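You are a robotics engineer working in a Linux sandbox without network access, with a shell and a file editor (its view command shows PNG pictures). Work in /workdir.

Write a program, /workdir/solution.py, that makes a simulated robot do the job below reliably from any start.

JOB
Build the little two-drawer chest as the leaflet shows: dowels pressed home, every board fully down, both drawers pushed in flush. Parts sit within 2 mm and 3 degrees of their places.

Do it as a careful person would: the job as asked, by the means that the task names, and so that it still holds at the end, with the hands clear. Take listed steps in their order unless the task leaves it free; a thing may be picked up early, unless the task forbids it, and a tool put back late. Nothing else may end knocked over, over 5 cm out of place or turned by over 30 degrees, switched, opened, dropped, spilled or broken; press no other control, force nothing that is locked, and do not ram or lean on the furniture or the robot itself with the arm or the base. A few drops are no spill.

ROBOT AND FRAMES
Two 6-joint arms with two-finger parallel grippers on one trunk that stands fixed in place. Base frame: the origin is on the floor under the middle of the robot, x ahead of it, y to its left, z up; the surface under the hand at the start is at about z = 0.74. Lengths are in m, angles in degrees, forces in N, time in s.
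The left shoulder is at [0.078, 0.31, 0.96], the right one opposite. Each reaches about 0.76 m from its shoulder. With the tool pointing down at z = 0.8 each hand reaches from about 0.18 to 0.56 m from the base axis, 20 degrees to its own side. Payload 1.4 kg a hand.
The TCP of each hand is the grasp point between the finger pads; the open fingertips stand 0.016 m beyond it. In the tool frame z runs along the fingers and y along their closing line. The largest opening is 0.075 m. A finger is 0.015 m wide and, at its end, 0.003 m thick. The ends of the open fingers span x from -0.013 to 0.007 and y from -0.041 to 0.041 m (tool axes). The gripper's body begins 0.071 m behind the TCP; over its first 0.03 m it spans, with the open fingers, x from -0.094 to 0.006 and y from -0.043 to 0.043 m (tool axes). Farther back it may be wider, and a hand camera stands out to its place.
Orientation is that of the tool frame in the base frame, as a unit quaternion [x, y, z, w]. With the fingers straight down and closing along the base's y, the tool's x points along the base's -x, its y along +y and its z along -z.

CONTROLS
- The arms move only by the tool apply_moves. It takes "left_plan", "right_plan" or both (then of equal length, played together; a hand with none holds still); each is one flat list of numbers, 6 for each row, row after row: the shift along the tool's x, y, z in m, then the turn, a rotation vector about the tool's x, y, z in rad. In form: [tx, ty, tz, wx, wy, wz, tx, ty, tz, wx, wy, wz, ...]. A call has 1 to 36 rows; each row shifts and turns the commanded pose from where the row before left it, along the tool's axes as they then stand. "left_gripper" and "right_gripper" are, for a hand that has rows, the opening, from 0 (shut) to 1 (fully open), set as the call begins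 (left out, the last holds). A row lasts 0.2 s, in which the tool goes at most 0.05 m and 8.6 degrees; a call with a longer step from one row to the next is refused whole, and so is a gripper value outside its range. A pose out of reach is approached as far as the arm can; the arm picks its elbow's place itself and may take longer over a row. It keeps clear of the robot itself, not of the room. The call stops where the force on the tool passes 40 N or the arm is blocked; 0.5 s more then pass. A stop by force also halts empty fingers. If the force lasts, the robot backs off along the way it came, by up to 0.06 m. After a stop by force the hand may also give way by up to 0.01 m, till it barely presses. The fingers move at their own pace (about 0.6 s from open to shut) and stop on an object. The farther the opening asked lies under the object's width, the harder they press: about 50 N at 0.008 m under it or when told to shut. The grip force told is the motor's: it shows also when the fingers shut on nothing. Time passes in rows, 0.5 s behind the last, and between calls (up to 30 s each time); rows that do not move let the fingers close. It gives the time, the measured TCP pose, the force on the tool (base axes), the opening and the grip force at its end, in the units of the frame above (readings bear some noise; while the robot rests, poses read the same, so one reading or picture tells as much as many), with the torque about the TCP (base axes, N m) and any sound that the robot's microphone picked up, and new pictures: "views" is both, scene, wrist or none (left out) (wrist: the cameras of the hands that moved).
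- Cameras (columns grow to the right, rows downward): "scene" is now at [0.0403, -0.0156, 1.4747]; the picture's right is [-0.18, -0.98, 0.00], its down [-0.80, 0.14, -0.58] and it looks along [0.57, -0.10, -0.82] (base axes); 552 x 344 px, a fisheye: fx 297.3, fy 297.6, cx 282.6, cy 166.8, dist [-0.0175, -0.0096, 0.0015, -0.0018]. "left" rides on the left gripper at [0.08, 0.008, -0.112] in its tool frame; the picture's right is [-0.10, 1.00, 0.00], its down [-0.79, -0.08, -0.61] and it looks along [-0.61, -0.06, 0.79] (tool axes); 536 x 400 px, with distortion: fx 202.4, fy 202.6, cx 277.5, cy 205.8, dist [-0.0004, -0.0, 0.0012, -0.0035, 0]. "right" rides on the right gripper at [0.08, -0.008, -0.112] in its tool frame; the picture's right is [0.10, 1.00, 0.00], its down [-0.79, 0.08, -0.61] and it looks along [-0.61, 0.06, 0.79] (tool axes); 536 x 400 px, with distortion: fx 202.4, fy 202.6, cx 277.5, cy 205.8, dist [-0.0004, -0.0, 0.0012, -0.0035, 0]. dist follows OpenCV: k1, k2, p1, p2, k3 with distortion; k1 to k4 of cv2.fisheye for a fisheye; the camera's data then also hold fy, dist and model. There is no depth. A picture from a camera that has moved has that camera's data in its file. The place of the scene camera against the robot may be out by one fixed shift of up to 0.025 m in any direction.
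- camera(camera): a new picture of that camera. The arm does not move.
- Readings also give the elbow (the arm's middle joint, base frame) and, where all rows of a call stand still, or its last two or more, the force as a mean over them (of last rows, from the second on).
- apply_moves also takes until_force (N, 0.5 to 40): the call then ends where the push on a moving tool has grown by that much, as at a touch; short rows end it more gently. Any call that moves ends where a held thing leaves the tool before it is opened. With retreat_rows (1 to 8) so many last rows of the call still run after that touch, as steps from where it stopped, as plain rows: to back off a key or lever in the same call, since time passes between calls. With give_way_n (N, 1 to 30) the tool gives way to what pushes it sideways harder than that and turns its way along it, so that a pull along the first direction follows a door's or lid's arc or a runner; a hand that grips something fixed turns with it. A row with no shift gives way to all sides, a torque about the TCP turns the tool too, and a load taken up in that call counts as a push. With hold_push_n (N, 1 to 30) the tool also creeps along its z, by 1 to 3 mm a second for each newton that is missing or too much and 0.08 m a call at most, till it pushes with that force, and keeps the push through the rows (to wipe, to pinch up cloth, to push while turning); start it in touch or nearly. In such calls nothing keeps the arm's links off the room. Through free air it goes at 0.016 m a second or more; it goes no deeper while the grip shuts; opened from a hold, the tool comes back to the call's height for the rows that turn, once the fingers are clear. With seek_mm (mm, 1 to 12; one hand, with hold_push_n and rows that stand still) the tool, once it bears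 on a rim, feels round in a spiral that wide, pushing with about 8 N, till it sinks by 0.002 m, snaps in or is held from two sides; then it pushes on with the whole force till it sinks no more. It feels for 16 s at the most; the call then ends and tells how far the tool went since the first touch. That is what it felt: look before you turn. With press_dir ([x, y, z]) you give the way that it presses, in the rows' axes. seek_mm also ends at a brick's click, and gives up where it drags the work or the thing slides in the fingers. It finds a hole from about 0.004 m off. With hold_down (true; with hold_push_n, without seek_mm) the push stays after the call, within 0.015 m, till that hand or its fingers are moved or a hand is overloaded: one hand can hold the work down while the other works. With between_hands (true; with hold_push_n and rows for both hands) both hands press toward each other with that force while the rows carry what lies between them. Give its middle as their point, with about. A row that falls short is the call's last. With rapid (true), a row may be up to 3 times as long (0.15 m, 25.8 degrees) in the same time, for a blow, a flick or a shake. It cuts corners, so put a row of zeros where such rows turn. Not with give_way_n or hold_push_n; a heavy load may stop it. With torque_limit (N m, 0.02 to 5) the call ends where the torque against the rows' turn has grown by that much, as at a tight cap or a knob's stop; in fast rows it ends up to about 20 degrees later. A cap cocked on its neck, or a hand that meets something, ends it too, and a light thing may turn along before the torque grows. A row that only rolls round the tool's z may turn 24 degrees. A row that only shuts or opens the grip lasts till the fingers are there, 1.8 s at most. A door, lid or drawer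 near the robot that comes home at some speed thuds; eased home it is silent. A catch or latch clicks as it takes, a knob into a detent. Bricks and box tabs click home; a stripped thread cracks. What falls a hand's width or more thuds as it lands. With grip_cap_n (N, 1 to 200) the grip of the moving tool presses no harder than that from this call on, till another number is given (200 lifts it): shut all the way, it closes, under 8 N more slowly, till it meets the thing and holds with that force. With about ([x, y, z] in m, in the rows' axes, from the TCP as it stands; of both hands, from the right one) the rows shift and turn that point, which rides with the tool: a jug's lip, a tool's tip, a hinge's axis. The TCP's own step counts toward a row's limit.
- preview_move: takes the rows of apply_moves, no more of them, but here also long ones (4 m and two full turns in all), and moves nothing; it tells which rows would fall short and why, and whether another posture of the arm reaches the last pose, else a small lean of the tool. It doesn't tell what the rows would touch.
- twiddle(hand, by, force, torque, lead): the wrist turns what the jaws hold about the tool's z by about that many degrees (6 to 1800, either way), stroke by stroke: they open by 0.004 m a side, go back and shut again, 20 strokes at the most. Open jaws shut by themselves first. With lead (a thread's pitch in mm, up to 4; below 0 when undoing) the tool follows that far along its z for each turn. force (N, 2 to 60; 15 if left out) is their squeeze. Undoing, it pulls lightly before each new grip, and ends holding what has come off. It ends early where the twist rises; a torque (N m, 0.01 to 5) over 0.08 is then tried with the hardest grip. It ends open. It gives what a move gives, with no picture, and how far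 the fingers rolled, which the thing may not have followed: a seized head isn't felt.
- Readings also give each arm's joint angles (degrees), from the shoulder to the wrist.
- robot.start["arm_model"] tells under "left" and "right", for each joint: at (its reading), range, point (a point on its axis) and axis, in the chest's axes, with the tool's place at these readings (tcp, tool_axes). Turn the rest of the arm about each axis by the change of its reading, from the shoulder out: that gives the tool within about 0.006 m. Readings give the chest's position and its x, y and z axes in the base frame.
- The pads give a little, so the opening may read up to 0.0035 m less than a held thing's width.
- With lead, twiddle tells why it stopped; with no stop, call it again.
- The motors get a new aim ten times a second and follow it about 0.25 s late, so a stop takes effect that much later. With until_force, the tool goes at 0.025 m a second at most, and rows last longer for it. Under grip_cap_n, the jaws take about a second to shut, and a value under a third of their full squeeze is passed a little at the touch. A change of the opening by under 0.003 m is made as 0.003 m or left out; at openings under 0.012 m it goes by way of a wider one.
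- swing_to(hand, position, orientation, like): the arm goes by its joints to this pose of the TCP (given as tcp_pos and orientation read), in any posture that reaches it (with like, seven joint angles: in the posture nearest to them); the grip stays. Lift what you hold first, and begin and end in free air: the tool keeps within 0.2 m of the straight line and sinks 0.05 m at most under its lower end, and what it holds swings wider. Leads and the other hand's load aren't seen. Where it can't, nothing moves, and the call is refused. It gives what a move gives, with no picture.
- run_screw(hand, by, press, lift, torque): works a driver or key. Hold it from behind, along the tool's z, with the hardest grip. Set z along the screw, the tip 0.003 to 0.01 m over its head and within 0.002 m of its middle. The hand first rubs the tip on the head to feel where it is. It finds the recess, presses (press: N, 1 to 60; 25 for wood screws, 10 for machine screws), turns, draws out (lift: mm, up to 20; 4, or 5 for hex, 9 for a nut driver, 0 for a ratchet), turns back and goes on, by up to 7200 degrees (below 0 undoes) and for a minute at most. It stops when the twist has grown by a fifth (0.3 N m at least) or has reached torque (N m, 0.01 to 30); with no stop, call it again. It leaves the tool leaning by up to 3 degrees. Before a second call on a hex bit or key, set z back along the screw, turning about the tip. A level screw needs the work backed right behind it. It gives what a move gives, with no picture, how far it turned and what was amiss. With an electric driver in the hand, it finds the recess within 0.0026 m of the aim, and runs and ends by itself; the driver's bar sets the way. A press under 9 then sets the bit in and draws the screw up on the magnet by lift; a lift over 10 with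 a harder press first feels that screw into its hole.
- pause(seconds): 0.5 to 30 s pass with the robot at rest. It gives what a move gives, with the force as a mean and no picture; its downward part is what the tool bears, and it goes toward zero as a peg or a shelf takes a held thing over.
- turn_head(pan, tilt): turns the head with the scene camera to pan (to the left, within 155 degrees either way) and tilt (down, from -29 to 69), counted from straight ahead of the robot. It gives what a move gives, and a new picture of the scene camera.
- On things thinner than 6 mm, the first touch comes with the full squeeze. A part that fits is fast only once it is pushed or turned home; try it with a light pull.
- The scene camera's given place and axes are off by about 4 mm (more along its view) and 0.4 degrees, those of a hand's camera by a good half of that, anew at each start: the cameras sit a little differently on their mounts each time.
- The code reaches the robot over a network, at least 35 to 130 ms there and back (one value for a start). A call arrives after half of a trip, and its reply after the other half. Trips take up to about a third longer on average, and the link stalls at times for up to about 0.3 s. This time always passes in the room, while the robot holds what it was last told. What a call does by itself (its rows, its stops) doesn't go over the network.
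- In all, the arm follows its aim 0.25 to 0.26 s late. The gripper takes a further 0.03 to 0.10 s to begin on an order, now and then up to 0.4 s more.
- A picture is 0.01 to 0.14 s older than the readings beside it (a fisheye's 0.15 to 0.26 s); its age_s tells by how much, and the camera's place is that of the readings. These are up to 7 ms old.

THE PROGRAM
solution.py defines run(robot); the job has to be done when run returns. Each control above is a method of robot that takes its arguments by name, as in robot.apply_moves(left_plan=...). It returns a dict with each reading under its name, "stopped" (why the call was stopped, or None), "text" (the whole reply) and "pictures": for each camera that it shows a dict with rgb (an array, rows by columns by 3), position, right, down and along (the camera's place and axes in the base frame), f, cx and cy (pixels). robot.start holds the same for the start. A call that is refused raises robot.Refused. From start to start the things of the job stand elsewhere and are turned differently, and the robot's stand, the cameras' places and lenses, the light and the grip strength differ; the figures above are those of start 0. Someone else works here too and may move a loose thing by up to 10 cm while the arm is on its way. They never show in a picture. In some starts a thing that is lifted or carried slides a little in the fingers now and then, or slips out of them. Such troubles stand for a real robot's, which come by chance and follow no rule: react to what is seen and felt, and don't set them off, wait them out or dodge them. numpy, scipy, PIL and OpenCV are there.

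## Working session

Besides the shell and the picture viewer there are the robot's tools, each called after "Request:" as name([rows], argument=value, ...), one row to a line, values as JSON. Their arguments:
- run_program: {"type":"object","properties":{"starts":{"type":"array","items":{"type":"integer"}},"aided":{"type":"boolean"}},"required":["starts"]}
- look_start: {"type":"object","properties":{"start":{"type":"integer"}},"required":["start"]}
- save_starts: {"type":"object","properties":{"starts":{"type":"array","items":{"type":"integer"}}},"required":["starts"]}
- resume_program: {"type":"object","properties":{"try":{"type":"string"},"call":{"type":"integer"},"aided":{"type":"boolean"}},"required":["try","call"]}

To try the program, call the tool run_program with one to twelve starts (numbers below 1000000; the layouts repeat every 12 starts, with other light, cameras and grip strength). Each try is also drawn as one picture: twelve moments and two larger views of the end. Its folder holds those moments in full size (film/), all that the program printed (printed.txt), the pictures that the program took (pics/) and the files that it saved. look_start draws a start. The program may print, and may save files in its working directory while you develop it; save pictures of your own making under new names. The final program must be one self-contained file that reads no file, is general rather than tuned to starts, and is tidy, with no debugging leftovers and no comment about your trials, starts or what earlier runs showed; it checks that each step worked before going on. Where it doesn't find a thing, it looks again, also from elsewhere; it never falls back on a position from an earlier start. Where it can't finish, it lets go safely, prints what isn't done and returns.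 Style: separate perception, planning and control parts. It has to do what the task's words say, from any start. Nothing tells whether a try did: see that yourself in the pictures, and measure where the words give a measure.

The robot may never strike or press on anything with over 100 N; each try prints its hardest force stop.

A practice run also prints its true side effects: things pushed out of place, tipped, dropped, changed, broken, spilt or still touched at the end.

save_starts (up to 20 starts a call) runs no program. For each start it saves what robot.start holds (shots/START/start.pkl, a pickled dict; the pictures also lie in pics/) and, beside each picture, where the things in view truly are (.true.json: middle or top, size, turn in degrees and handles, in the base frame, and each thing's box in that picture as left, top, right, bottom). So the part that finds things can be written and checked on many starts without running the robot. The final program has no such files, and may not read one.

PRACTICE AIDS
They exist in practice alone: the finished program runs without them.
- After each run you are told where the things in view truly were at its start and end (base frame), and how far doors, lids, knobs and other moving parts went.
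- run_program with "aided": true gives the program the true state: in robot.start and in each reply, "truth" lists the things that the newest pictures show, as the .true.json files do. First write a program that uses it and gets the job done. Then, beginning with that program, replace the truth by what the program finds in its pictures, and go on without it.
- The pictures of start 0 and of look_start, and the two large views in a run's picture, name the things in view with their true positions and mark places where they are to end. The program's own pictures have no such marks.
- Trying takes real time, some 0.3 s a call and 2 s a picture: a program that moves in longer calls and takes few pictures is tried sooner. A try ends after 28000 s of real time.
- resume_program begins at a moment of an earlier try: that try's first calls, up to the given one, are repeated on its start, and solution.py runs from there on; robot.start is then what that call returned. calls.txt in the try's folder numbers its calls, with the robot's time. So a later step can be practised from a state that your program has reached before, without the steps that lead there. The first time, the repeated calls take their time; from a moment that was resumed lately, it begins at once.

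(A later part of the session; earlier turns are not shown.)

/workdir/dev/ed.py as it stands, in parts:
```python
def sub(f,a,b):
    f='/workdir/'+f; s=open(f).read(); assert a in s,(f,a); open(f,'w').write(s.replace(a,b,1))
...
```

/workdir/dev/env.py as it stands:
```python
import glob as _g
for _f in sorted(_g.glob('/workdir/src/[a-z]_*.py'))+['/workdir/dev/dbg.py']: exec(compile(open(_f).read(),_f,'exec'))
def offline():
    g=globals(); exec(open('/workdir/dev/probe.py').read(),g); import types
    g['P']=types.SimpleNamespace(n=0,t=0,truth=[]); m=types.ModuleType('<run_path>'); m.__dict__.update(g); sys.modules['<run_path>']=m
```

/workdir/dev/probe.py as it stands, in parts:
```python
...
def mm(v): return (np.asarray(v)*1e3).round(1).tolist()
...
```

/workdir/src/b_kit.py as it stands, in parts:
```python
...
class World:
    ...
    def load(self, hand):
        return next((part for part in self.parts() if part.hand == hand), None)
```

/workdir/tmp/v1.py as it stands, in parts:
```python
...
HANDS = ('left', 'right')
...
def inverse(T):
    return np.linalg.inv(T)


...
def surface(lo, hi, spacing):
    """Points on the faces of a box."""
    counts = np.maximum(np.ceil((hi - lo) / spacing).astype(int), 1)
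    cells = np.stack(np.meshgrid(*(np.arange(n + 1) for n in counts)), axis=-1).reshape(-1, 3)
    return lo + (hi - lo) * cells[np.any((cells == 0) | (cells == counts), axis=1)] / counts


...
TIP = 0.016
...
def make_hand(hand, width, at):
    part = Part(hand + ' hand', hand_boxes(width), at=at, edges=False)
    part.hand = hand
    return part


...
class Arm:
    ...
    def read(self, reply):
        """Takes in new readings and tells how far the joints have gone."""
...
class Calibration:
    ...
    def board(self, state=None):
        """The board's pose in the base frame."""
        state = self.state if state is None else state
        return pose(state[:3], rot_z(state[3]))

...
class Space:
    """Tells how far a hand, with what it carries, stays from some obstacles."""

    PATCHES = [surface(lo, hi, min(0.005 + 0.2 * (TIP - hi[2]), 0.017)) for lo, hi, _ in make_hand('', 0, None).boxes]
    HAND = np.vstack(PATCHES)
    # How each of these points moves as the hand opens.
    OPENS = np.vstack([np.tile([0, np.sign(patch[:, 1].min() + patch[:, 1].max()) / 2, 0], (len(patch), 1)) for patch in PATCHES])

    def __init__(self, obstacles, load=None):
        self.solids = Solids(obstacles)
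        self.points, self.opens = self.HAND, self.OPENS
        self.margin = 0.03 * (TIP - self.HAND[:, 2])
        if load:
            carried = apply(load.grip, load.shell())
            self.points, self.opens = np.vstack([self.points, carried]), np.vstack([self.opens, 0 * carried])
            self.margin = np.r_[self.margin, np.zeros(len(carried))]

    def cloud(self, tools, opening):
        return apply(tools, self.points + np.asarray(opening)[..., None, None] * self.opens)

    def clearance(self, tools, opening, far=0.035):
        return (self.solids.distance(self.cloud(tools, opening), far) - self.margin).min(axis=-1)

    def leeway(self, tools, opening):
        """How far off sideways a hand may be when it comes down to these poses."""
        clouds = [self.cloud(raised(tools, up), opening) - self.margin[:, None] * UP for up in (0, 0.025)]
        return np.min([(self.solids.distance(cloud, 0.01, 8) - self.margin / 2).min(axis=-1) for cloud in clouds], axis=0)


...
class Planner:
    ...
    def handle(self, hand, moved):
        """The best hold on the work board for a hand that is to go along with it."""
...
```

```bash
cd /workdir; cat > /tmp/t1.py <<'E'
exec(open('/workdir/dev/env.py').read())
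B=make_hand('',0,None).boxes
for (lo,hi,_),p in zip(B,Space.PATCHES):
    print(mm(lo),mm(hi),np.sign(lo[1]+hi[1]),np.sign(p[:,1].min()+p[:,1].max()),p[:,1].min()+p[:,1].max())
E
python3 /tmp/t1.py; cat dev/probe.py; for r in runs/040_*; do echo $r; grep -E "next_stop|slid" $r/log.txt | tail -n 5 | cut -c1-150; done | head -80
```

```text
import types,traceback
def register():
    m=types.ModuleType(Part.__module__); m.__dict__.update(globals()); sys.modules[Part.__module__]=m
def strip(r):
    o=dict(r); o.pop('text',None)
    if 'pictures' in o: o['pictures']={c:{k:v for k,v in p.items() if k!='rgb'} for c,p in o['pictures'].items()}
    return o
LOGF=None
def say(*a):
    global LOGF
    LOGF=LOGF or open('log.txt','a'); print(f'[{P.n} {P.t:.0f}s]',*a,file=LOGF,flush=True)
class Probe:
    def __init__(s,robot): s.robot=robot; s.start=robot.start; s.Refused=robot.Refused; s.n=0; s.t=0; s.log=[('start',{},strip(s.start))]; s.truth={}; s.note(s.start); s.looks=0
    def note(s,r):
        s.t=r.get('t',s.t); s.force={h:np.round(r.get(h+'_wrist_force',[0,0,0])).astype(int).tolist() for h in HANDS}
        if 'truth' in r: s.truth=r['truth']
    def __getattr__(s,name):
        if name.startswith('__'): raise AttributeError(name)
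        def f(**k):
            s.n+=1; r=getattr(s.robot,name)(**k); s.log.append((name,k,strip(r))); s.note(r)
            odd={a:b for a,b in r.items() if a=='heard' or ' hand' in a or 'went since' in a or (a=='stopped' and b)}
            if odd: say('  !',odd)
            return r
        return f
class Pk(pickle.Pickler):
    def persistent_id(s,o): return 'robot' if isinstance(o,Probe) else None
class Un(pickle.Unpickler):
    def persistent_id(s,o): return None
    def persistent_load(s,i): return P
def keep(job,name):
    register(); f=open(name+'.ck','wb'); Pk(f).dump((job,P.n)); f.close(); say('checkpoint',name)
def load(name):
    register(); job,P.n=Un(open('/workdir/runs/'+name+'.ck','rb')).load(); return job
def mm(v): return (np.asarray(v)*1e3).round(1).tolist()
def true_board():
    tb=[t for t in P.truth if 'work board' in t['name']]
    if tb: P.B=pose([tb[0]['centre'][0],tb[0]['centre'][1],0.749],rot_z((tb[0]['yaw']+90)*DEG))
    return P.__dict__.get('B')
def true_of(part):
    B=true_board(); key=part.name.split()[-1].replace('chest','plinth'); ts=[t for t in P.truth if key in t['name']]
    if B is None or not ts: return None,
    cs=[apply(inverse(B),t['centre']) for t in ts]; i=int(np.argmin([np.linalg.norm(c-part.pose[:3,3]) for c in cs]))
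    return mm(cs[i]),float(round(ts[i]['yaw']-heading(B)/DEG+90,1)),ts[i]['tilt']
def wrap(cls,name,after=None,before=None):
    f=getattr(cls,name)
    def g(self,*a,**k):
        if before: before(self,*a,**k)
        r=f(self,*a,**k)
        if after: after(self,r,*a,**k)
        return r
    setattr(cls,name,g)
def after_look(rig,r,*hands):
    os.makedirs('ov',exist_ok=True)
    for p in r[0]:
        cv2.imwrite(f'ov/{P.n:04d}_{p.hand[0]}.jpg',overlay(p,2,txt=f'{P.n} {p.hand}'),[1,88])
    c=r[0][0].counts; tr=[(int((p.outline.trust>0.4).sum()),len(p.outline.trust)) for p in r[0]]
    say('look',''.join(h[0] for h in hands),tr,'unseen',[(p.name,c[p]) for p in c if c[p][0]>=10 and p not in r[1]],*[('held',c[p],mm(p.grip[:3,3]),p.grip[:3,2].round(2).tolist()) for p in c if p.hand])
def after_settle(rig,r,hand,goal,point=TIP_MIDDLE,*a,**k): say('settle',hand[0],mm(apply(rig.tool(hand),point)-apply(goal,point)))
_seek=seek
def seek(pictures,part,others):
    r=_seek(pictures,part,others)
    if r is not None: say('  stray',part.name,pictures[0].counts[part],mm(r[:3,3]-part.pose[:3,3]),round(np.linalg.norm(step_between(r,part.pose)[3:])/DEG,1))
    return r
def trouble_init(self,*a): Exception.__init__(self,*a); say('TROUBLE',*a)
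def instrument(robot):
    global P
    P=Probe(robot); wrap(Rig,'look',after_look); wrap(Rig,'settle',after_settle); Trouble.__init__=trouble_init
    return P
def finish():
    pickle.dump(P.log,open('log.pkl','wb')); print('calls',P.n,'t',P.t,'cpu',round(time.process_time()))
runs/040_start138
[991 2012s] checkpoint slide_drawers_in
[991 2012s] next_stop [500.0, -43.5] [500.0, -43.5] [np.float64(-0.0), np.float64(-1.3)]
[991 2012s] next_stop [500.0, -43.5] [500.0, -43.5] [np.float64(-0.0), np.float64(-1.3)]
[1027 2078s] == slid [500.0, -43.5] [494.0, -43.7] ([498.0, -45.0, 749.0], [0.0, 0.0, -2.0])
[1027 2078s] next_stop [500.0, -43.5] False [np.float64(-0.0), np.float64(-0.6)]
runs/040_start139
[904 1830s] checkpoint slide_drawers_in
[904 1830s] next_stop [480.4, 169.3] [480.4, 169.3] [np.float64(-0.0), np.float64(-1.3)]
[904 1830s] next_stop [480.4, 169.3] [480.4, 169.3] [np.float64(-0.0), np.float64(-1.3)]
[936 1889s] == slid [480.4, 169.3] [477.9, 170.2] ([483.0, 169.0, 749.0], [0.0, 0.0, 0.0])
[936 1889s] next_stop [480.4, 169.3] False [np.float64(-0.0), np.float64(-0.6)]
runs/040_start140
[924 1856s] checkpoint slide_drawers_in
[924 1856s] next_stop [523.5, -5.0] [523.5, -5.0] [np.float64(-0.0), np.float64(-1.3)]
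[924 1856s] next_stop [523.5, -5.0] [523.5, -5.0] [np.float64(-0.0), np.float64(-1.3)]
[958 1924s] == slid [523.5, -5.0] [516.9, -5.8] ([510.0, -10.0, 749.0], [0.0, 0.0, -2.0])
[958 1924s] next_stop [523.5, -5.0] False [np.float64(-0.0), np.float64(-0.6)]
runs/040_start141
[854 1706s] checkpoint slide_drawers_in
[854 1706s] next_stop [495.0, 100.5] [495.0, 100.5] [np.float64(-0.0), np.float64(-0.9)]
[854 1706s] next_stop [495.0, 100.5] [495.0, 100.5] [np.float64(-0.0), np.float64(-0.9)]
[887 1765s] == slid [495.0, 100.5] [487.9, 99.8] ([492.0, 101.0, 749.0], [0.0, 0.0, 0.0])
[887 1765s] next_stop [495.0, 100.5] False [np.float64(-0.0), np.float64(-0.7)]
runs/040_start142
[998 2013s] checkpoint slide_drawers_in
[998 2013s] next_stop [496.5, -55.3] [496.5, -55.3] [np.float64(-0.0), np.float64(-1.3)]
[998 2013s] next_stop [496.5, -55.3] [496.5, -55.3] [np.float64(-0.0), np.float64(-1.3)]
[1032 2072s] == slid [496.5, -55.3] [488.3, -57.1] ([496.0, -52.0, 749.0], [0.0, 0.0, 0.0])
[1032 2072s] next_stop [496.5, -55.3] False [np.float64(-0.0), np.float64(-0.7)]
runs/040_start143
[1158 2380s] checkpoint slide_drawers_in
[1158 2380s] next_stop [547.2, -47.9] [547.2, -47.9] [np.float64(-0.0), np.float64(-1.3)]
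[1158 2380s] next_stop [547.2, -47.9] [547.2, -47.9] [np.float64(-0.0), np.float64(-1.3)]
[1191 2443s] == slid [547.2, -47.9] [541.1, -49.1] ([548.0, -51.0, 749.0], [0.0, 0.0, -1.0])
[1191 2443s] next_stop [547.2, -47.9] False [np.float64(-0.0), np.float64(-0.6)]
runs/040_start144
[1007 2032s] checkpoint slide_drawers_in
[1007 2032s] next_stop [527.8, 20.7] [527.8, 20.7] [np.float64(-0.0), np.float64(-1.3)]
[1007 2032s] next_stop [527.8, 20.7] [527.8, 20.7] [np.float64(-0.0), np.float64(-1.3)]
[1039 2088s] == slid [527.8, 20.7] [523.1, 22.0] ([530.0, 18.0, 749.0], [0.0, 0.0, 0.0])
[1039 2088s] next_stop [527.8, 20.7] False [np.float64(-0.0), np.float64(-0.7)]
runs/040_start145
[923 1906s] checkpoint slide_drawers_in
[923 1906s] next_stop [504.5, 102.9] [504.5, 102.9] [np.float64(-0.0), np.float64(-0.9)]
[923 1906s] next_stop [504.5, 102.9] [504.5, 102.9] [np.float64(-0.0), np.float64(-0.9)]
[955 1965s] == slid [504.5, 102.9] [500.4, 101.3] ([495.0, 99.0, 749.0], [0.0, 0.0, 0.0])
[955 1965s] next_stop [504.5, 102.9] False [np.float64(-0.0), np.float64(-0.6)]
runs/040_start146
[1151 2414s] checkpoint slide_drawers_in
[1151 2414s] next_stop [505.7, 198.2] [505.7, 198.2] [np.float64(-0.0), np.float64(-0.6)]
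[1151 2414s] next_stop [505.7, 198.2] [505.7, 198.2] [np.float64(-0.0), np.float64(-0.6)]
[1188 2479s] == slid [505.7, 198.2] [498.1, 196.6] ([493.0, 200.0, 749.0], [0.0, 0.0, 0.0])
[1188 2479s] next_stop [505.7, 198.2] False [np.float64(-0.0), np.float64(-0.6)]
runs/040_start147
[825 1718s] checkpoint slide_drawers_in
[825 1718s] next_stop [511.6, 40.8] [511.6, 40.8] [np.float64(-0.0), np.float64(-1.3)]
[825 1718s] next_stop [511.6, 40.8] [511.6, 40.8] [np.float64(-0.0), np.float64(-1.3)]
[858 1784s] == slid [511.6, 40.8] [505.5, 39.9] ([510.0, 42.0, 749.0], [0.0, 0.0, 0.0])
[858 1784s] next_stop [511.6, 40.8] False [np.float64(-0.0), np.float64(-0.6)]
runs/040_start148
[1154 2331s] checkpoint slide_drawers_in
[1154 2331s] next_stop [497.2, 199.3] [497.2, 199.3] [np.float64(-0.0), np.float64(-0.8)]
[1154 2331s] next_stop [497.2, 199.3] [497.2, 199.3] [np.float64(-0.0), np.float64(-0.8)]
[1184 2388s] == slid [497.2, 199.3] [491.9, 198.6] ([493.0, 196.0, 749.0], [0.0, 0.0, 1.0])
[1184 2388s] next_stop [497.2, 199.3] False [np.float64(-0.0), np.float64(-0.6)]
runs/040_start149
[1039 2110s] checkpoint slide_drawers_in
[1039 2110s] next_stop [507.7, 152.3] [507.7, 152.3] [np.float64(-0.0), np.float64(-1.3)]
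[1039 2110s] next_stop [507.7, 152.3] [507.7, 152.3] [np.float64(-0.0), np.float64(-1.3)]
[1078 2177s] == slid [507.7, 152.3] [505.6, 151.3] ([508.0, 156.0, 749.0], [0.0, 0.0, -2.0])
[1078 2177s] next_stop [507.7, 152.3] False [np.float64(-0.0), np.float64(-0.6)]Traceback (most recent call last):
  File "/tmp/t1.py", line 4, in <module>
    print(mm(lo),mm(hi),np.sign(lo[1]+hi[1]),np.sign(p[:,1].min()+p[:,1].max()),p[:,1].min()+p[:,1].max())
          ^^
NameError: name 'mm' is not defined. Did you mean: 'MM'?
```

View /workdir/runs/041_start154/film.png

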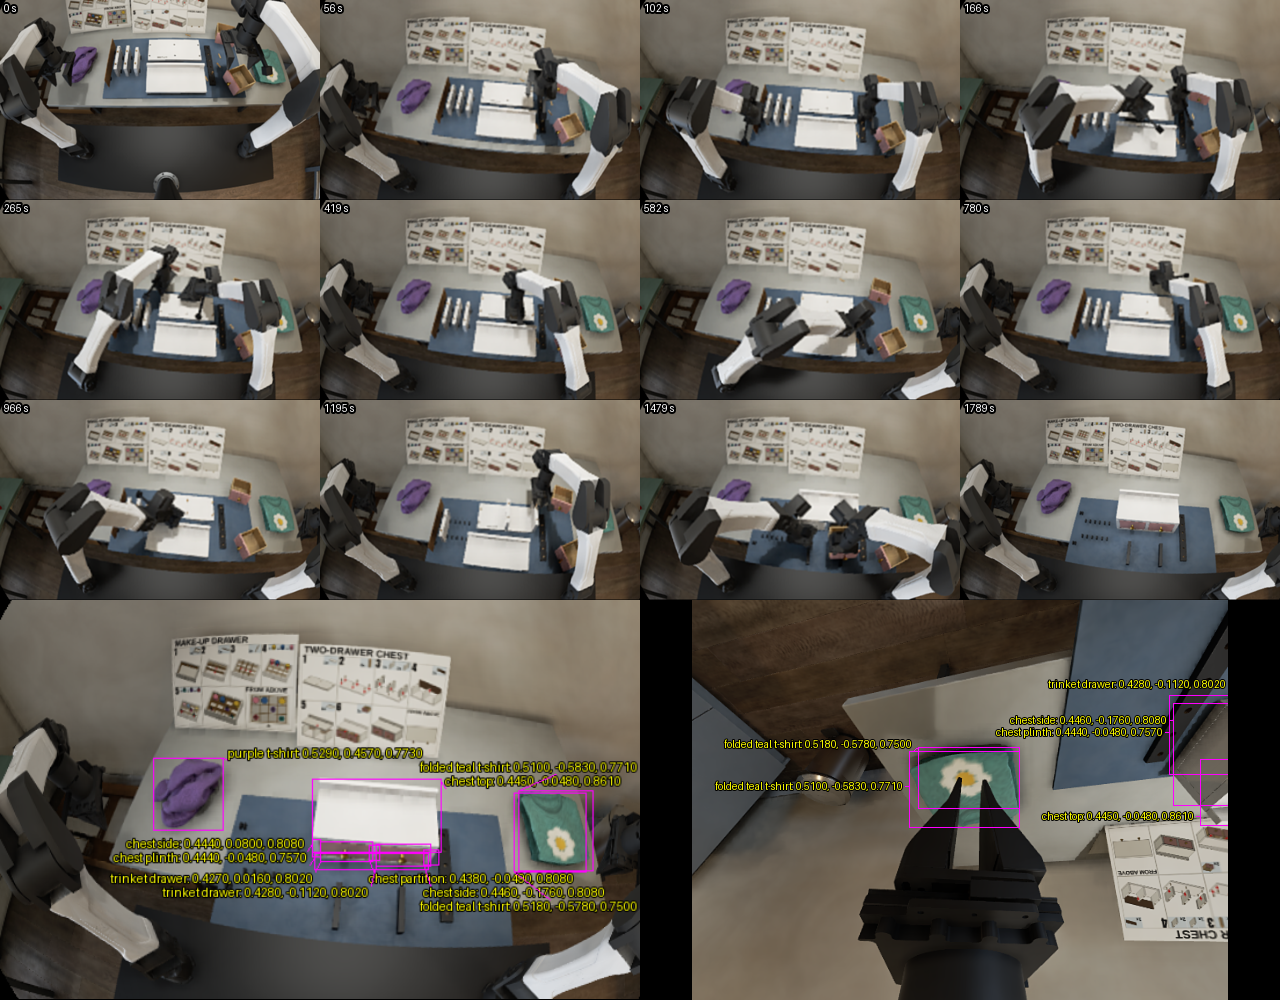

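```bash
cd /workdir; cat > /tmp/t1.py <<'E'
exec(open('/workdir/dev/env.py').read()); offline()
B=make_hand('',0,None).boxes
for (lo,hi,_),p in zip(B,Space.PATCHES):
    print(mm(lo),mm(hi),np.sign(lo[1]+hi[1]),np.sign(p[:,1].min()+p[:,1].max()),p[:,1].min()+p[:,1].max())
for s in (138,140,142,146):
    job=load(f'040_start{s}/slide_drawers_in')
    here=job.rig.cal.board()
    print(s,[round(job.rig.plan.handle(h,inverse(here)@job.origin).score,1) for h in HANDS],len(job.world.dowels))
E
python3 /tmp/t1.py; cat src/b_kit.py
```

```text
[-94.0, -44.0, -101.0] [7.0, 44.0, -68.0] 0.0 1.0 1.3877787807814457e-17
[-76.0, -32.0, -200.0] [-12.0, 32.0, -101.0] 0.0 0.0 0.0
[-12.0, -10.0, -134.0] [70.0, 10.0, -122.0] 0.0 0.0 0.0
[66.0, -22.0, -138.0] [100.0, 22.0, -114.0] 0.0 1.0 6.938893903907228e-18
[72.0, -22.0, -114.0] [92.0, 22.0, -104.0] 0.0 1.0 6.938893903907228e-18
[-8.0, 0.0, 12.0] [6.0, 3.4, 16.0] 1.0 1.0 0.00335
[-8.0, -3.4, 12.0] [6.0, -0.0, 16.0] -1.0 -1.0 -0.00335
[-11.8, 0.0, 8.0] [6.0, 4.1, 12.0] 1.0 1.0 0.0040999999999999995
[-11.8, -4.1, 8.0] [6.0, -0.0, 12.0] -1.0 -1.0 -0.0040999999999999995
[-17.0, 0.0, 0.0] [6.0, 5.4, 8.0] 1.0 1.0 0.00535
[-17.0, -5.4, 0.0] [6.0, -0.0, 8.0] -1.0 -1.0 -0.00535
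[-25.2, 0.0, -10.0] [6.0, 7.8, 0.0] 1.0 1.0 0.00785
[-25.2, -7.8, -10.0] [6.0, -0.0, 0.0] -1.0 -1.0 -0.00785
[-35.5, 0.0, -20.0] [6.0, 11.0, -10.0] 1.0 1.0 0.011
[-35.5, -11.0, -20.0] [6.0, -0.0, -10.0] -1.0 -1.0 -0.011
[-49.5, 0.0, -32.0] [6.0, 14.2, -20.0] 1.0 1.0 0.01425
[-49.5, -14.2, -32.0] [6.0, -0.0, -20.0] -1.0 -1.0 -0.01425
[-69.0, 0.0, -42.0] [6.0, 17.5, -32.0] 1.0 1.0 0.0175
[-69.0, -17.5, -42.0] [6.0, -0.0, -32.0] -1.0 -1.0 -0.0175
[-87.0, 0.0, -54.0] [6.0, 21.0, -42.0] 1.0 1.0 0.021
[-87.0, -21.0, -54.0] [6.0, -0.0, -42.0] -1.0 -1.0 -0.021
[-94.0, 0.0, -68.0] [6.0, 24.0, -54.0] 1.0 1.0 0.024
[-94.0, -24.0, -68.0] [6.0, -0.0, -54.0] -1.0 -1.0 -0.024
138 [np.float64(-0.0), np.float64(-4.0)] 0
140 [np.float64(-0.0), np.float64(-15.7)] 0
142 [np.float64(-0.0), np.float64(-14.7)] 0
146 [np.float64(-0.0), np.float64(-0.6)] 0


# ======================================================================================
# The kit: shapes of the parts, in millimetres, each in its own frame
# ======================================================================================

OTHER, WHITE, BLUE, WOOD, PINK, BLACK, BROWN, GREY = range(8)
RESTING = spread(1.5, 1.5, 0.1, 0.05, 0.05, 0.8)


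class Part:
    """A rigid thing, and where it is.

    Its outline comes from boxes and from round pieces (pins, holes); the bulk lists further
    boxes that only take up room.  The play is the covariance of the ways in which it can shift.
    A held part has a hand, and a grip: its pose in that tool's frame; if it is only to be set
    down elsewhere, that place is its errand.  A part that has been put on the chest has that
    for its base, until it is found to be home.
    """

    def __init__(self, name, boxes=(), rounds=(), bulk=(), at=None, edges=True):
        self.name = name
        self.boxes, self.bulk = ([(np.array(b[0:6:2]) * MM, np.array(b[1:6:2]) * MM, b[6]) for b in group]
                                 for group in (boxes, bulk))
        self.rounds = [(points * MM, colour) for points, colour in rounds]
        self.edges = edges
        self.pose = self.taken_from = np.eye(4) if at is None else at
        self.cov, self.play = spread(0.4, 0.4, 0.2, 0.1, 0.1, 0.2), RESTING
        self.hand = self.grip = self.errand = self.base = None
        self.home = self.lost = False

    def doubt(self, play, frame=None):
        """Sets how uncertain the pose is, along and about the axes of a frame (or of the board, at the part)."""
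        local = inverse(self.pose) @ (pose(self.pose[:3, 3]) if frame is None else frame)
        turn = np.kron(np.eye(2), local[:3, :3])
        turn[:3, 3:] = np.cross(local[:3, 3], local[:3, :3].T).T
        self.cov = self.play = turn @ play @ turn.T

    def stir(self, size):
        """Allows for the part having shifted by so many times its play."""
        self.cov = self.cov + size ** 2 * self.play

    def rest(self, level):
        """Takes the part to stand upright on a level."""
        self.pose = pose([*self.pose[:2, 3], level], rot_z(heading(self.pose)))
        self.doubt(RESTING)

    def at(self, place):
        """A copy at another pose."""
        twin = copy.copy(self)
        twin.pose = place
        return twin

    def shell(self, spacing=0.015):
        """Points all over the part, in its own frame."""
        return np.vstack([surface(lo, hi, spacing) for lo, hi, _ in self.boxes + self.bulk])


def turned(profile, x=0.0, y=0.0):
    """Points on an upright round piece; the profile lists (height, radius)."""
    a = np.arange(16) * np.pi / 8
    return np.vstack([np.c_[x + r * np.cos(a), y + r * np.sin(a), np.full(16, z)] for z, r in profile])


PEGS = (-42, 30)
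PLINTH_TOP = 17
HOLES = [(x, y) for y in (-127.5, 0, 127.5) for x in PEGS]
HOLDER_Y = -178
HOLDER_HOLES = [(x, HOLDER_Y) for x in (-100, -60, -20, 20, 60, 100)]
UPRIGHTS = {'partition': (54.2, 185, 0), 'right side': (67.5, 232, -127.5), 'left side': (67.5, 279, 127.5)}
BACK_Y = 322
RACKS = [(y, 40, 8) for _, y, _ in UPRIGHTS.values()] + [(BACK_Y, 75, 2)]
TABLE = -9
RAILS = (-150, -50)


def make_board():
    """The work board with all that is fixed to it: a dowel holder, rails and clips."""
    rails = [(*RAILS, y - 6, y + 6, 0, 25, BLACK) for y in (-70, 70)]
    clips = [(a * x - 8, a * x + 8, y + b * (half + 3) - 3, y + b * (half + 3) + 3, 0, 16, BLACK)
             for y, x, half in RACKS for a in (-1, 1) for b in (-1, 1)]
    boxes = [(-180, 180, -350.3, 350.3, -8, -0.7, BLUE), (-120, 120, -193.3, -163, 0.5, 11.3, BLACK)]
    return Part('work board', boxes, bulk=rails + clips)


class Chest(Part):
    """The plinth with all that has come home on it; its frame is under the plinth's middle."""

    def __init__(self):
        holes = [(turned([(PLINTH_TOP, 4.2)], x, y), BLACK) for x, y in HOLES]
        super().__init__('chest', [(-67.4, 67.4, -134.8, 134.8, 2.5, 16.8, WHITE)], holes, at=pose((0.085, 0, 0)))

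    def join(self, part, place):
        """Makes a part a piece of the chest, at a place in its frame."""
        boxes, bulk = ([(*np.sort(apply(place, [lo, hi]), axis=0), colour) for lo, hi, colour in group]
                       for group in (part.boxes, part.bulk))
        bare = [(points, colour) for points, colour in self.rounds
                if not any(np.all((lo < points.mean(axis=0)) & (points.mean(axis=0) < hi)) for lo, hi, _ in boxes + bulk)]
        self.rounds = bare + [(apply(place, points), colour) for points, colour in part.rounds]
        self.boxes, self.bulk, part.home = self.boxes + boxes, self.bulk + bulk, True

    def pegs(self):
        """The dowels, pins and knobs alone."""
        twin = self.at(self.pose)
        twin.boxes = []
        return twin


def make_upright(name):
    rear, y, _ = UPRIGHTS[name]
    pins = [(turned([(75, 4), (82.5, 4), (84.7, 2.5)], x), WOOD) for x in PEGS]
    return Part(name, [(-67.5, rear, -7.4, 7.4, 0.5, 74.7, WHITE)], pins,
                [(x - 4, x + 4, -4, 4, 75, 85, WOOD) for x in PEGS], pose((0, y * MM, 0)))


def make_back():
    return Part('back', [(-124.5, 124.5, -1.4, 1.4, -0.3, 73.2, BROWN)], at=pose((0, BACK_Y * MM, 0)))


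def make_top():
    return Part('top', [(-67.4, 67.4, -134.8, 134.8, 0.3, 14.8, WHITE), (55.6, 67.4, -134.8, 134.8, 14.8, 40, WHITE)],
                at=pose((-0.1, 0, 0.025)))


def make_drawer(at):
    """A drawer; its frame is at the middle of the front's lower edge, with x toward the back."""
    boxes = [(0, 7.8, -55.1, 55.1, 0.5, 72.8, PINK),
             (7.8, 116.5, -55.1, -50.2, 0, 62.8, WOOD), (7.8, 116.5, 50.2, 55.1, 0, 62.8, WOOD),
             (113.7, 118.7, -52.5, 52.5, 0, 62.8, WOOD), (7.8, 113.7, -50.2, 50.2, 0, 4.2, WOOD)]
    knob = turned([(-20, 5), (-16, 8.5), (-12, 4.5)])[:, ::-1] + [0, 0, 39]
    return Part('drawer', boxes, [(knob, WOOD)], [(-20, 0, -8.5, 8.5, 30.5, 47.5, WOOD)], at)


def make_dowel(at):
    """A dowel; its frame is in its middle, with z along it."""
    shape = turned([(-15, 2.6), (-13.3, 4), (13.3, 4), (15, 2.6)])
    return Part('dowel', rounds=[(shape, WOOD)], bulk=[(-3.8, 3.8, -3.8, 3.8, -15, 15, WOOD)], at=at)


def make_room():
    """The table, and the space taken by the leaflets and by things beside the board."""
    return Part('room', [(-215, 600, -900, 900, -60, TABLE, GREY)], edges=False, bulk=[
        (265, 600, -900, 900, TABLE, 260, OTHER),
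        (-215, 270, 395, 900, TABLE, 70, OTHER), (-215, 270, -900, -395, TABLE, 70, OTHER)])


def make_trunk(at):
    """The space taken by the robot's trunk and by the mounts of its arms; its frame is the base frame."""
    return Part('trunk', edges=False, at=at, bulk=[
        (-50, 155, -900, 900, 400, 1400, OTHER), (0, 180, 120, 480, 400, 890, OTHER), (0, 180, -480, -120, 400, 890, OTHER)])


class World:
    """What is known of the things on the table."""

    def __init__(self):
        self.room, self.board, self.chest = make_room(), make_board(), Chest()
        self.uprights = [make_upright(name) for name in UPRIGHTS]
        self.back, self.top = make_back(), make_top()
        self.drawers, self.dowels = [], []

    def parts(self):
        """The work board, and all that can move on it."""
        parts = [self.board, self.chest, *self.uprights, self.back, self.top, *self.drawers, *self.dowels]
        return [part for part in parts if not part.home]

    def besides(self, part):
        return [rest for rest in self.parts() if rest is not part]

    def loose_dowels(self):
        return [dowel for dowel in self.dowels if not dowel.hand]

    def lost(self):
        return [part for part in self.parts() if part.lost and not part.hand]

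    def load(self, hand):
        return next((part for part in self.parts() if part.hand == hand), None)
```

```bash
cd /workdir; cat dev/ed.py; python3 - <<'E'
exec(open('/workdir/dev/ed.py').read())
sub(H,"""    OPENS = np.vstack([np.tile([0, np.sign(patch[:, 1].min() + patch[:, 1].max()) / 2, 0], (len(patch), 1)) for patch in PATCHES])
""","""    OPENS = np.vstack([np.tile([0, np.sign(patch[:, 1].mean().round(6)) / 2, 0], (len(patch), 1)) for patch in PATCHES])
""")
E
cat > /tmp/t1.py <<'E'
exec(open('/workdir/dev/env.py').read()); offline()
B=make_hand('',0,None).boxes
old=np.vstack([np.tile([0, np.sign(lo[1] + hi[1]) / 2, 0], (len(surface(lo, hi, min(0.005 + 0.2 * (TIP - hi[2]), 0.017))), 1)) for lo, hi, _ in B])
print(np.array_equal(old,Space.OPENS))
for s in (138,140,142,146):
    job=load(f'040_start{s}/slide_drawers_in')
    here=job.rig.cal.board()
    print(s,[round(job.rig.plan.handle(h,inverse(here)@job.origin).score,1) for h in HANDS],len(job.world.dowels))
E
python3 /tmp/t1.py; cat src/l_dowels.py
```

```text
def sub(f,a,b):
    f='/workdir/'+f; s=open(f).read(); assert a in s,(f,a); open(f,'w').write(s.replace(a,b,1))
def cut(f,a,b,new):
    f='/workdir/'+f; s=open(f).read(); i=s.index(a); j=s.index(b,i) if b else len(s); open(f,'w').write(s[:i]+new+s[j:])
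import glob as _g
for _f in _g.glob('/workdir/src/[a-z]_*.py'): globals()[_f.split('/')[-1][0].upper()]='src/'+_f.split('/')[-1]
True
138 [np.float64(-0.0), np.float64(-1.3)] 0
140 [np.float64(-0.0), np.float64(-1.4)] 0
142 [np.float64(-0.0), np.float64(-1.3)] 0
146 [np.float64(-0.0), np.float64(-0.6)] 0


# ======================================================================================
# The job: the dowels
# ======================================================================================

DEEP, SHALLOW = 0.0155, 0.0105
DOWEL_SINKS = 0.011
DOWEL_IN_HAND = spread(1.5, 0.3, 1.5, 1.5, 5, 1.5)


class Dowelling:
    """Picks up the dowels, stands them up by passing them from hand to hand, and presses them into the plinth."""

    def __init__(self, bench):
        self.bench, self.survey, self.rig, self.world, self.plan = bench, bench.survey, bench.rig, bench.world, bench.plan
        self.empty = list(HOLES)
        self.misses, self.tries = [], 0

    def mouth(self, hole):
        return apply(self.world.chest.pose, np.array([*hole, PLINTH_TOP]) * MM)

    def ease_at(self, hand, hole):
        """How easily a hand presses a dowel into a hole, and how far it leans for that."""
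        options = [(standing_grips(self.mouth(hole) + [0, 0, 0.022], DEEP, [lean]), lean) for lean in (12, 18, 24)]
        return max((self.plan.ease(hand, grips.tools).max() - (lean - 12) / 5, lean * DEG) for grips, lean in options)

    def holes_of(self, hand):
        """The empty holes that a hand serves about as well as the other one; those it serves far better come first."""
        lead = {hole: max(self.ease_at(hand, hole)[0], -20) - max(self.ease_at(other(hand), hole)[0], -20) for hole in self.empty}
        return sorted((hole for hole in self.empty if lead[hole] > -1), key=lambda hole: -lead[hole])

    def advance(self):
        """Does the next thing toward one more dowel in the plinth."""
        dowel = next((dowel for dowel in self.world.dowels if dowel.hand), None)
        if dowel is None:
            return self.take_next()
        self.tries += 1
        if self.tries > 2:
            return self.lay_out(dowel)
        holes, overlap = self.holes_of(dowel.hand), self.overlap(dowel)
        upright = dowel.grip[2, 2] > 0.8 and 0.0115 < overlap < 0.019
        for hole in holes if upright else ():
            choice = self.way_to_insert(dowel, hole)
            if choice.score > -7:
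                return self.insert(dowel, hole, choice)
        if abs(dowel.grip[1, 2]) > 0.5 or dowel.grip[2, 2] < -0.7 or overlap > 0.016 or not self.hand_over(dowel):
            self.lay_out(dowel)
        return None

    @staticmethod
    def overlap(dowel):
        """How much of a held dowel's length is not clear of the fingers, counted from its held end."""
        along = np.arange(-0.015, 0.0151, 0.0005)
        points = apply(dowel.grip, along[:, None] * UP) * [1, 0, 1]
        between = Solids([make_hand('', 0, np.eye(4))]).distance(points) < 0.0002
        return along[between].max(initial=-0.015) + 0.015

    def way_to_take(self, hand, dowel, squeeze, ignore=()):
        if stands(dowel):
            grips = standing_grips(dowel.pose[:3, 3], *((DEEP, (12, 20, 28)) if self.holes_of(hand) else (SHALLOW, (36, 28))))
        elif squeeze:
            return self.plan.squeeze(hand, dowel, ignore)
        else:
            grips = free_end_grips(dowel.pose)
        grips.merits -= 2 * self.plan.hides(hand, grips.tools, dowel, ignore)
        return self.plan.choose(hand, grips, [np.eye(4)], [dowel, *ignore])

    def choose_dowel(self, ignore=()):
        """The worth of the loose dowel that is best taken next, the dowel, the way to take it, and if that is a mere squeeze."""
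        serves = {hand: bool(self.holes_of(hand)) for hand in HANDS}
        best = (-np.inf, None, Choice(), False)
        for squeeze in (False, True):
            for dowel, hand in itertools.product(self.world.loose_dowels(), HANDS):
                if squeeze and (best[0] > -3.5 or stands(dowel)):
                    continue
                choice = self.way_to_take(hand, dowel, squeeze, ignore)
                direct = serves[hand] if stands(dowel) else serves[other(hand)]
                detour = 2.5 if squeeze else 0 if direct else 1.5
                worth = choice.score - detour + 2 * stands(dowel) - 2 * self.missed(dowel)
                best = max(best, (worth, dowel, choice, squeeze), key=lambda option: option[0])
        return best

    def missed(self, dowel):
        return sum(np.linalg.norm(dowel.pose[:3, 3] - miss) < 0.007 for miss in self.misses)

    def take_next(self):
        """Takes the handiest loose dowel; if none is handy, looks for more or nudges one."""
        if not self.world.loose_dowels():
            self.survey.find_dowels(len(self.empty))
        worth, dowel, choice, squeeze = self.choose_dowel()
        if worth < -6 and len(self.world.loose_dowels()) < len(self.empty):
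            self.survey.find_dowels(len(self.empty), views=5)
            worth, dowel, choice, squeeze = self.choose_dowel()
        if worth < -6 and self.clear_way(worth):
            return None
        if worth < -6:
            pushes = [(self.plan.nudge(hand, loose), loose)
                      for loose in self.world.loose_dowels() for hand in HANDS if not stands(loose)]
            push, loose = max(pushes, key=lambda pair: pair[0].score - 2 * self.missed(pair[1]), default=(Choice(), None))
            if push and push.score - 2 * self.missed(loose) > worth - 1:
                return self.nudge(loose, push)
        if not choice:
            self.world.dowels = []
            raise Trouble('no loose dowel can be taken')
        return self.pick(dowel, choice, squeeze)

    def clear_way(self, worth):
        """Moves a drawer or the top aside if that makes a dowel much easier to take, and tells if there was such a move."""
        for part in [*self.world.drawers, self.world.top]:
            if any(Solids([part]).distance(dowel.pose[None, :3, 3], 0.1)[0] < 0.07 for dowel in self.world.loose_dowels()):
                better, dowel, free, squeeze = self.choose_dowel([part])
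                spare = better - max(worth + 2, -7)
                for place, choice in self.plan.asides(part, dowel.pose[:3, 3]) if spare > 0 else ():
                    here, part.pose = part.pose, place
                    loss, part.pose = free.score - self.way_to_take(free.hand, dowel, squeeze).score, here
                    if loss < min(spare, 1) + 0.5:
                        if self.survey.still_there(dowel):
                            self.bench.take(part, choice, place)
                            self.bench.deliver(part)
                        return True
        return False

    def approach(self, dowel, choice, replan):
        """Brings a hand over a dowel and looks; tells the choice as it stands then, or None if the dowel is gone."""
        planned, leeway = dowel.pose, self.plan.leeway(choice, [dowel])
        self.misses.append(planned[:3, 3])
        if self.plan.hides(choice.hand, choice.tool, dowel) and not self.survey.still_there(dowel):
            return None
        self.rig.go(choice.hand, raised(choice.tool, 0.04), choice.opening)
        dowel.stir(0 if stands(dowel) else 0.6)
        changed = self.survey.look_round(choice.hand, planned) or self.plan.leeway(choice, [dowel]) < min(leeway - 0.0015, 0.003)
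        if dowel not in self.world.dowels or self.world.lost():
            return None
        if changed or np.linalg.norm(step_between(planned, dowel.pose)[:5] * [1, 1, 1, 0.015, 0.015]) > 0.002:
            least, choice = min(choice.score - 2, -3.5), replan()
            if choice.score < least:
                return None
            self.rig.go(choice.hand, raised(choice.tool, 0.04), choice.opening)
        return choice

    def nudge(self, dowel, push):
        push = self.approach(dowel, push, lambda: self.plan.nudge(push.hand, dowel))
        if push:
            self.bench.line_up(push.hand, lambda: push.tool, 0.012, within=0.0012)
            self.rig.glide(push.hand, raised(push.tool, -0.0015), 0.004)
            self.rig.glide(push.hand, raised(push.end, -0.0015), 0.003)
            self.world.dowels.remove(dowel)
            self.rig.rise(push.hand, 0.035)
            self.survey.find_dowels(len(self.world.loose_dowels()) + 1, (dowel.pose + push.end - push.tool)[:3, 3], 4)

    def pick(self, dowel, choice, squeeze):
        hand = choice.hand
        choice = self.approach(dowel, choice, lambda: self.way_to_take(hand, dowel, squeeze))
        if not choice:
            return
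        planned = dowel.pose

        def aim():
            return shifted(choice.tool, (dowel.pose - planned)[:3, 3] * [1, 1, stands(dowel)])

        self.bench.line_up(hand, aim, 0.019 if stands(dowel) else 0.011)
        self.rig.glide(hand, raised(aim(), 0 if stands(dowel) else -0.0015), 0.005)
        self.world.dowels.remove(dowel)
        self.clamp(hand, dowel)
        self.world.dowels.append(dowel)
        hole = next((hole for hole in self.empty if np.linalg.norm(self.mouth(hole)[:2] - planned[:2, 3]) < 0.004), None)
        if hole and stands(dowel):
            self.drive(dowel, hole)
        else:
            self.rig.rise(hand, 0.04)
            self.check_hold(dowel)

    def clamp(self, hand, dowel):
        width, tool = self.bench.grip(hand, 0.008, 0.03), self.rig.tool(hand)
        if width < 0.0053:
            raise Trouble(f'the {hand} fingers hold something thinner than a dowel')
        grip = inverse(tool) @ dowel.pose
        if abs(grip[1, 2]) > 0.5:
            grip[:3, 2] = np.cross([0, 1, 0], tool[2, :3])
        dowel.hand, dowel.grip, self.tries = hand, clamped(grip, width > 0.02), 0
        dowel.pose = tool @ dowel.grip

    def check_hold(self, dowel):
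        return self.bench.check_hold(dowel, DOWEL_IN_HAND)

    def lay_out(self, dowel):
        """Lays a held dowel on the loose top, where there is room to take it by one end."""
        hand = dowel.hand
        for _ in range(3):
            tool, place = self.plan.laying(dowel, hand if self.holes_of(other(hand)) else other(hand))
            self.rig.go(hand, raised(tool, 0.03))
            if not self.survey.look_round(hand, place):
                break
        self.rig.settle(hand, raised(tool, 0.008), within=0.002)
        self.rig.glide(hand, raised(tool, -0.001), 0.004)
        self.rig.release(hand, self.rig.arms[hand].width + 0.01)
        dowel.pose = pose([*dowel.pose[:2, 3], place[2, 3]], place[:3, :3])
        dowel.doubt(spread(3, 3, 0.4, 1, 1, 8))
        self.rig.rise(hand, 0.035)
        self.rig.look(hand)

    def hand_over(self, dowel):
        giver, taker = dowel.hand, other(dowel.hand)
        holes = self.holes_of(taker)
        leans, overlap = ([self.ease_at(taker, holes[0])[1]], DEEP) if holes else ([50 * DEG, 75 * DEG], SHALLOW)
        meeting = self.plan.meeting(dowel, leans, overlap)
        if meeting is None:
            return False
        giving, taking, lean = meeting
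        self.rig.go(giver, giving)
        self.check_hold(dowel)
        self.rig.travel(taker, shifted(taking, 0.05 * dowel.pose[:3, 2]), 0.02)
        wanted = axial_grip(lean, min(overlap, 0.028 - self.overlap(dowel)))

        def aim():
            options = spun(dowel.pose @ FLIP, 360) @ inverse(wanted)
            return options[np.argmax(np.sum(options[:, :3, :3] * taking[:3, :3], axis=(1, 2)))]

        for gap in (0.032, overlap + 0.004, overlap + 0.004):
            self.rig.look(*HANDS)
            self.rig.settle(taker, shifted(aim(), gap * dowel.pose[:3, 2]), way=dowel.pose[:3, 2])
        self.rig.glide(taker, aim(), 0.005)
        self.rig.settle(taker, aim(), within=0.0012, tries=2, way=np.zeros(3))
        self.rig.look(*HANDS)
        self.clamp(taker, dowel)
        dowel.doubt(DOWEL_IN_HAND / 2, self.rig.tool(taker))
        self.rig.set_fingers(giver, 0.02)
        self.rig.glide(giver, shifted(self.rig.tool(giver), 0.04 * unit(0.5 * dowel.pose[:3, 2] - self.rig.tool(giver)[:3, 2])))
        self.rig.look(*HANDS)
        self.rig.park(giver)
        return True

    def way_to_insert(self, dowel, hole):
        grips = Grips(0.01, [(tool, 0) for tool in spun(pose(self.mouth(hole) + DOWEL_END) @ FLIP, 48) @ inverse(dowel.grip)])
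        grips.merits = -np.abs(self.plan.cal.joints(dowel.hand, grips.tools)[:, 4]) * 6
        return self.plan.choose(dowel.hand, grips, [np.eye(4)])

    def insert(self, dowel, hole, choice):
        """Lowers a held dowel into a hole, anew if it lands on the rim, and drives it home."""
        hand = dowel.hand

        def aim():
            return plumb(choice.tool, dowel.grip, self.mouth(hole))

        self.rig.go(hand, raised(choice.tool, 0.025))
        self.survey.watch(dowel, [choice.tool @ dowel.grip])
        for _ in range(3):
            self.check_hold(dowel)
            foot = apply(dowel.grip, DOWEL_END)
            self.bench.line_up(hand, aim, 0.004, foot, tries=6)
            self.rig.glide(hand, raised(aim(), -0.0075), 0.002, point=foot)
            self.rig.look(hand)
            off = apply(dowel.pose, DOWEL_END) - self.mouth(hole)
            if off[2] < -0.0018 and np.linalg.norm(off[:2]) < 0.003:
                return self.drive(dowel, hole)
            self.rig.relax(hand)
            self.rig.rise(hand, 0.008)
            self.world.chest.stir(1)
        raise Trouble('the dowel has not found its hole')

    def bear_down(self, dowel, start, force):
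        """Adds some force to the push on a held dowel, along the line straight down from a pose of the hand."""
        sunk = (start - self.rig.tool(dowel.hand))[2, 3]
        self.rig.glide(dowel.hand, raised(start, -sunk - 0.002), 0.001, force=-force * UP, point=apply(dowel.grip, DOWEL_END))

    def drive(self, dowel, hole):
        """Presses a dowel that is in its hole until it snaps, and then home; lets go, and measures how far it stands out."""
        hand, chest = dowel.hand, self.world.chest
        home = pose(np.array([*hole, PLINTH_TOP]) * MM + DOWEL_END - DOWEL_SINKS * UP)
        start, snaps = self.rig.tool(hand), self.rig.snaps
        with contextlib.suppress(Trouble):
            for force in (6, 3, 3, 3, 3, 3):
                if self.rig.snaps == snaps and self.rig.arms[hand].force[2] < 23:
                    self.bear_down(dowel, start, force)
            self.bear_down(dowel, start, 4)
        # Fingers that reach far down the dowel land on the plinth before it is home.
        snapped = self.rig.snaps > snaps and self.overlap(dowel) < 0.0175
        chest.stir(1)
        self.rig.relax(hand)
        self.rig.release(hand, 0.02)
        dowel.pose = chest.pose @ raised(home, 0 if snapped else 0.002)
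        dowel.doubt(spread(1, 1, 0.5 if snapped else 3, 0.5, 0.5, 0.5))
        self.rig.rise(hand, 0.035)
        seen = dowel in self.rig.look(hand)[1]
        if not seen and not snapped:
            self.world.dowels.remove(dowel)
            self.survey.find_dowels(len(self.world.loose_dowels()) + 1, self.mouth(hole), 3)
        elif dowel.pose[2, 3] < home[2, 3] + (0.002 if snapped else 0.001):
            self.empty.remove(hole)
            self.world.dowels.remove(dowel)
            chest.join(dowel, home)
```

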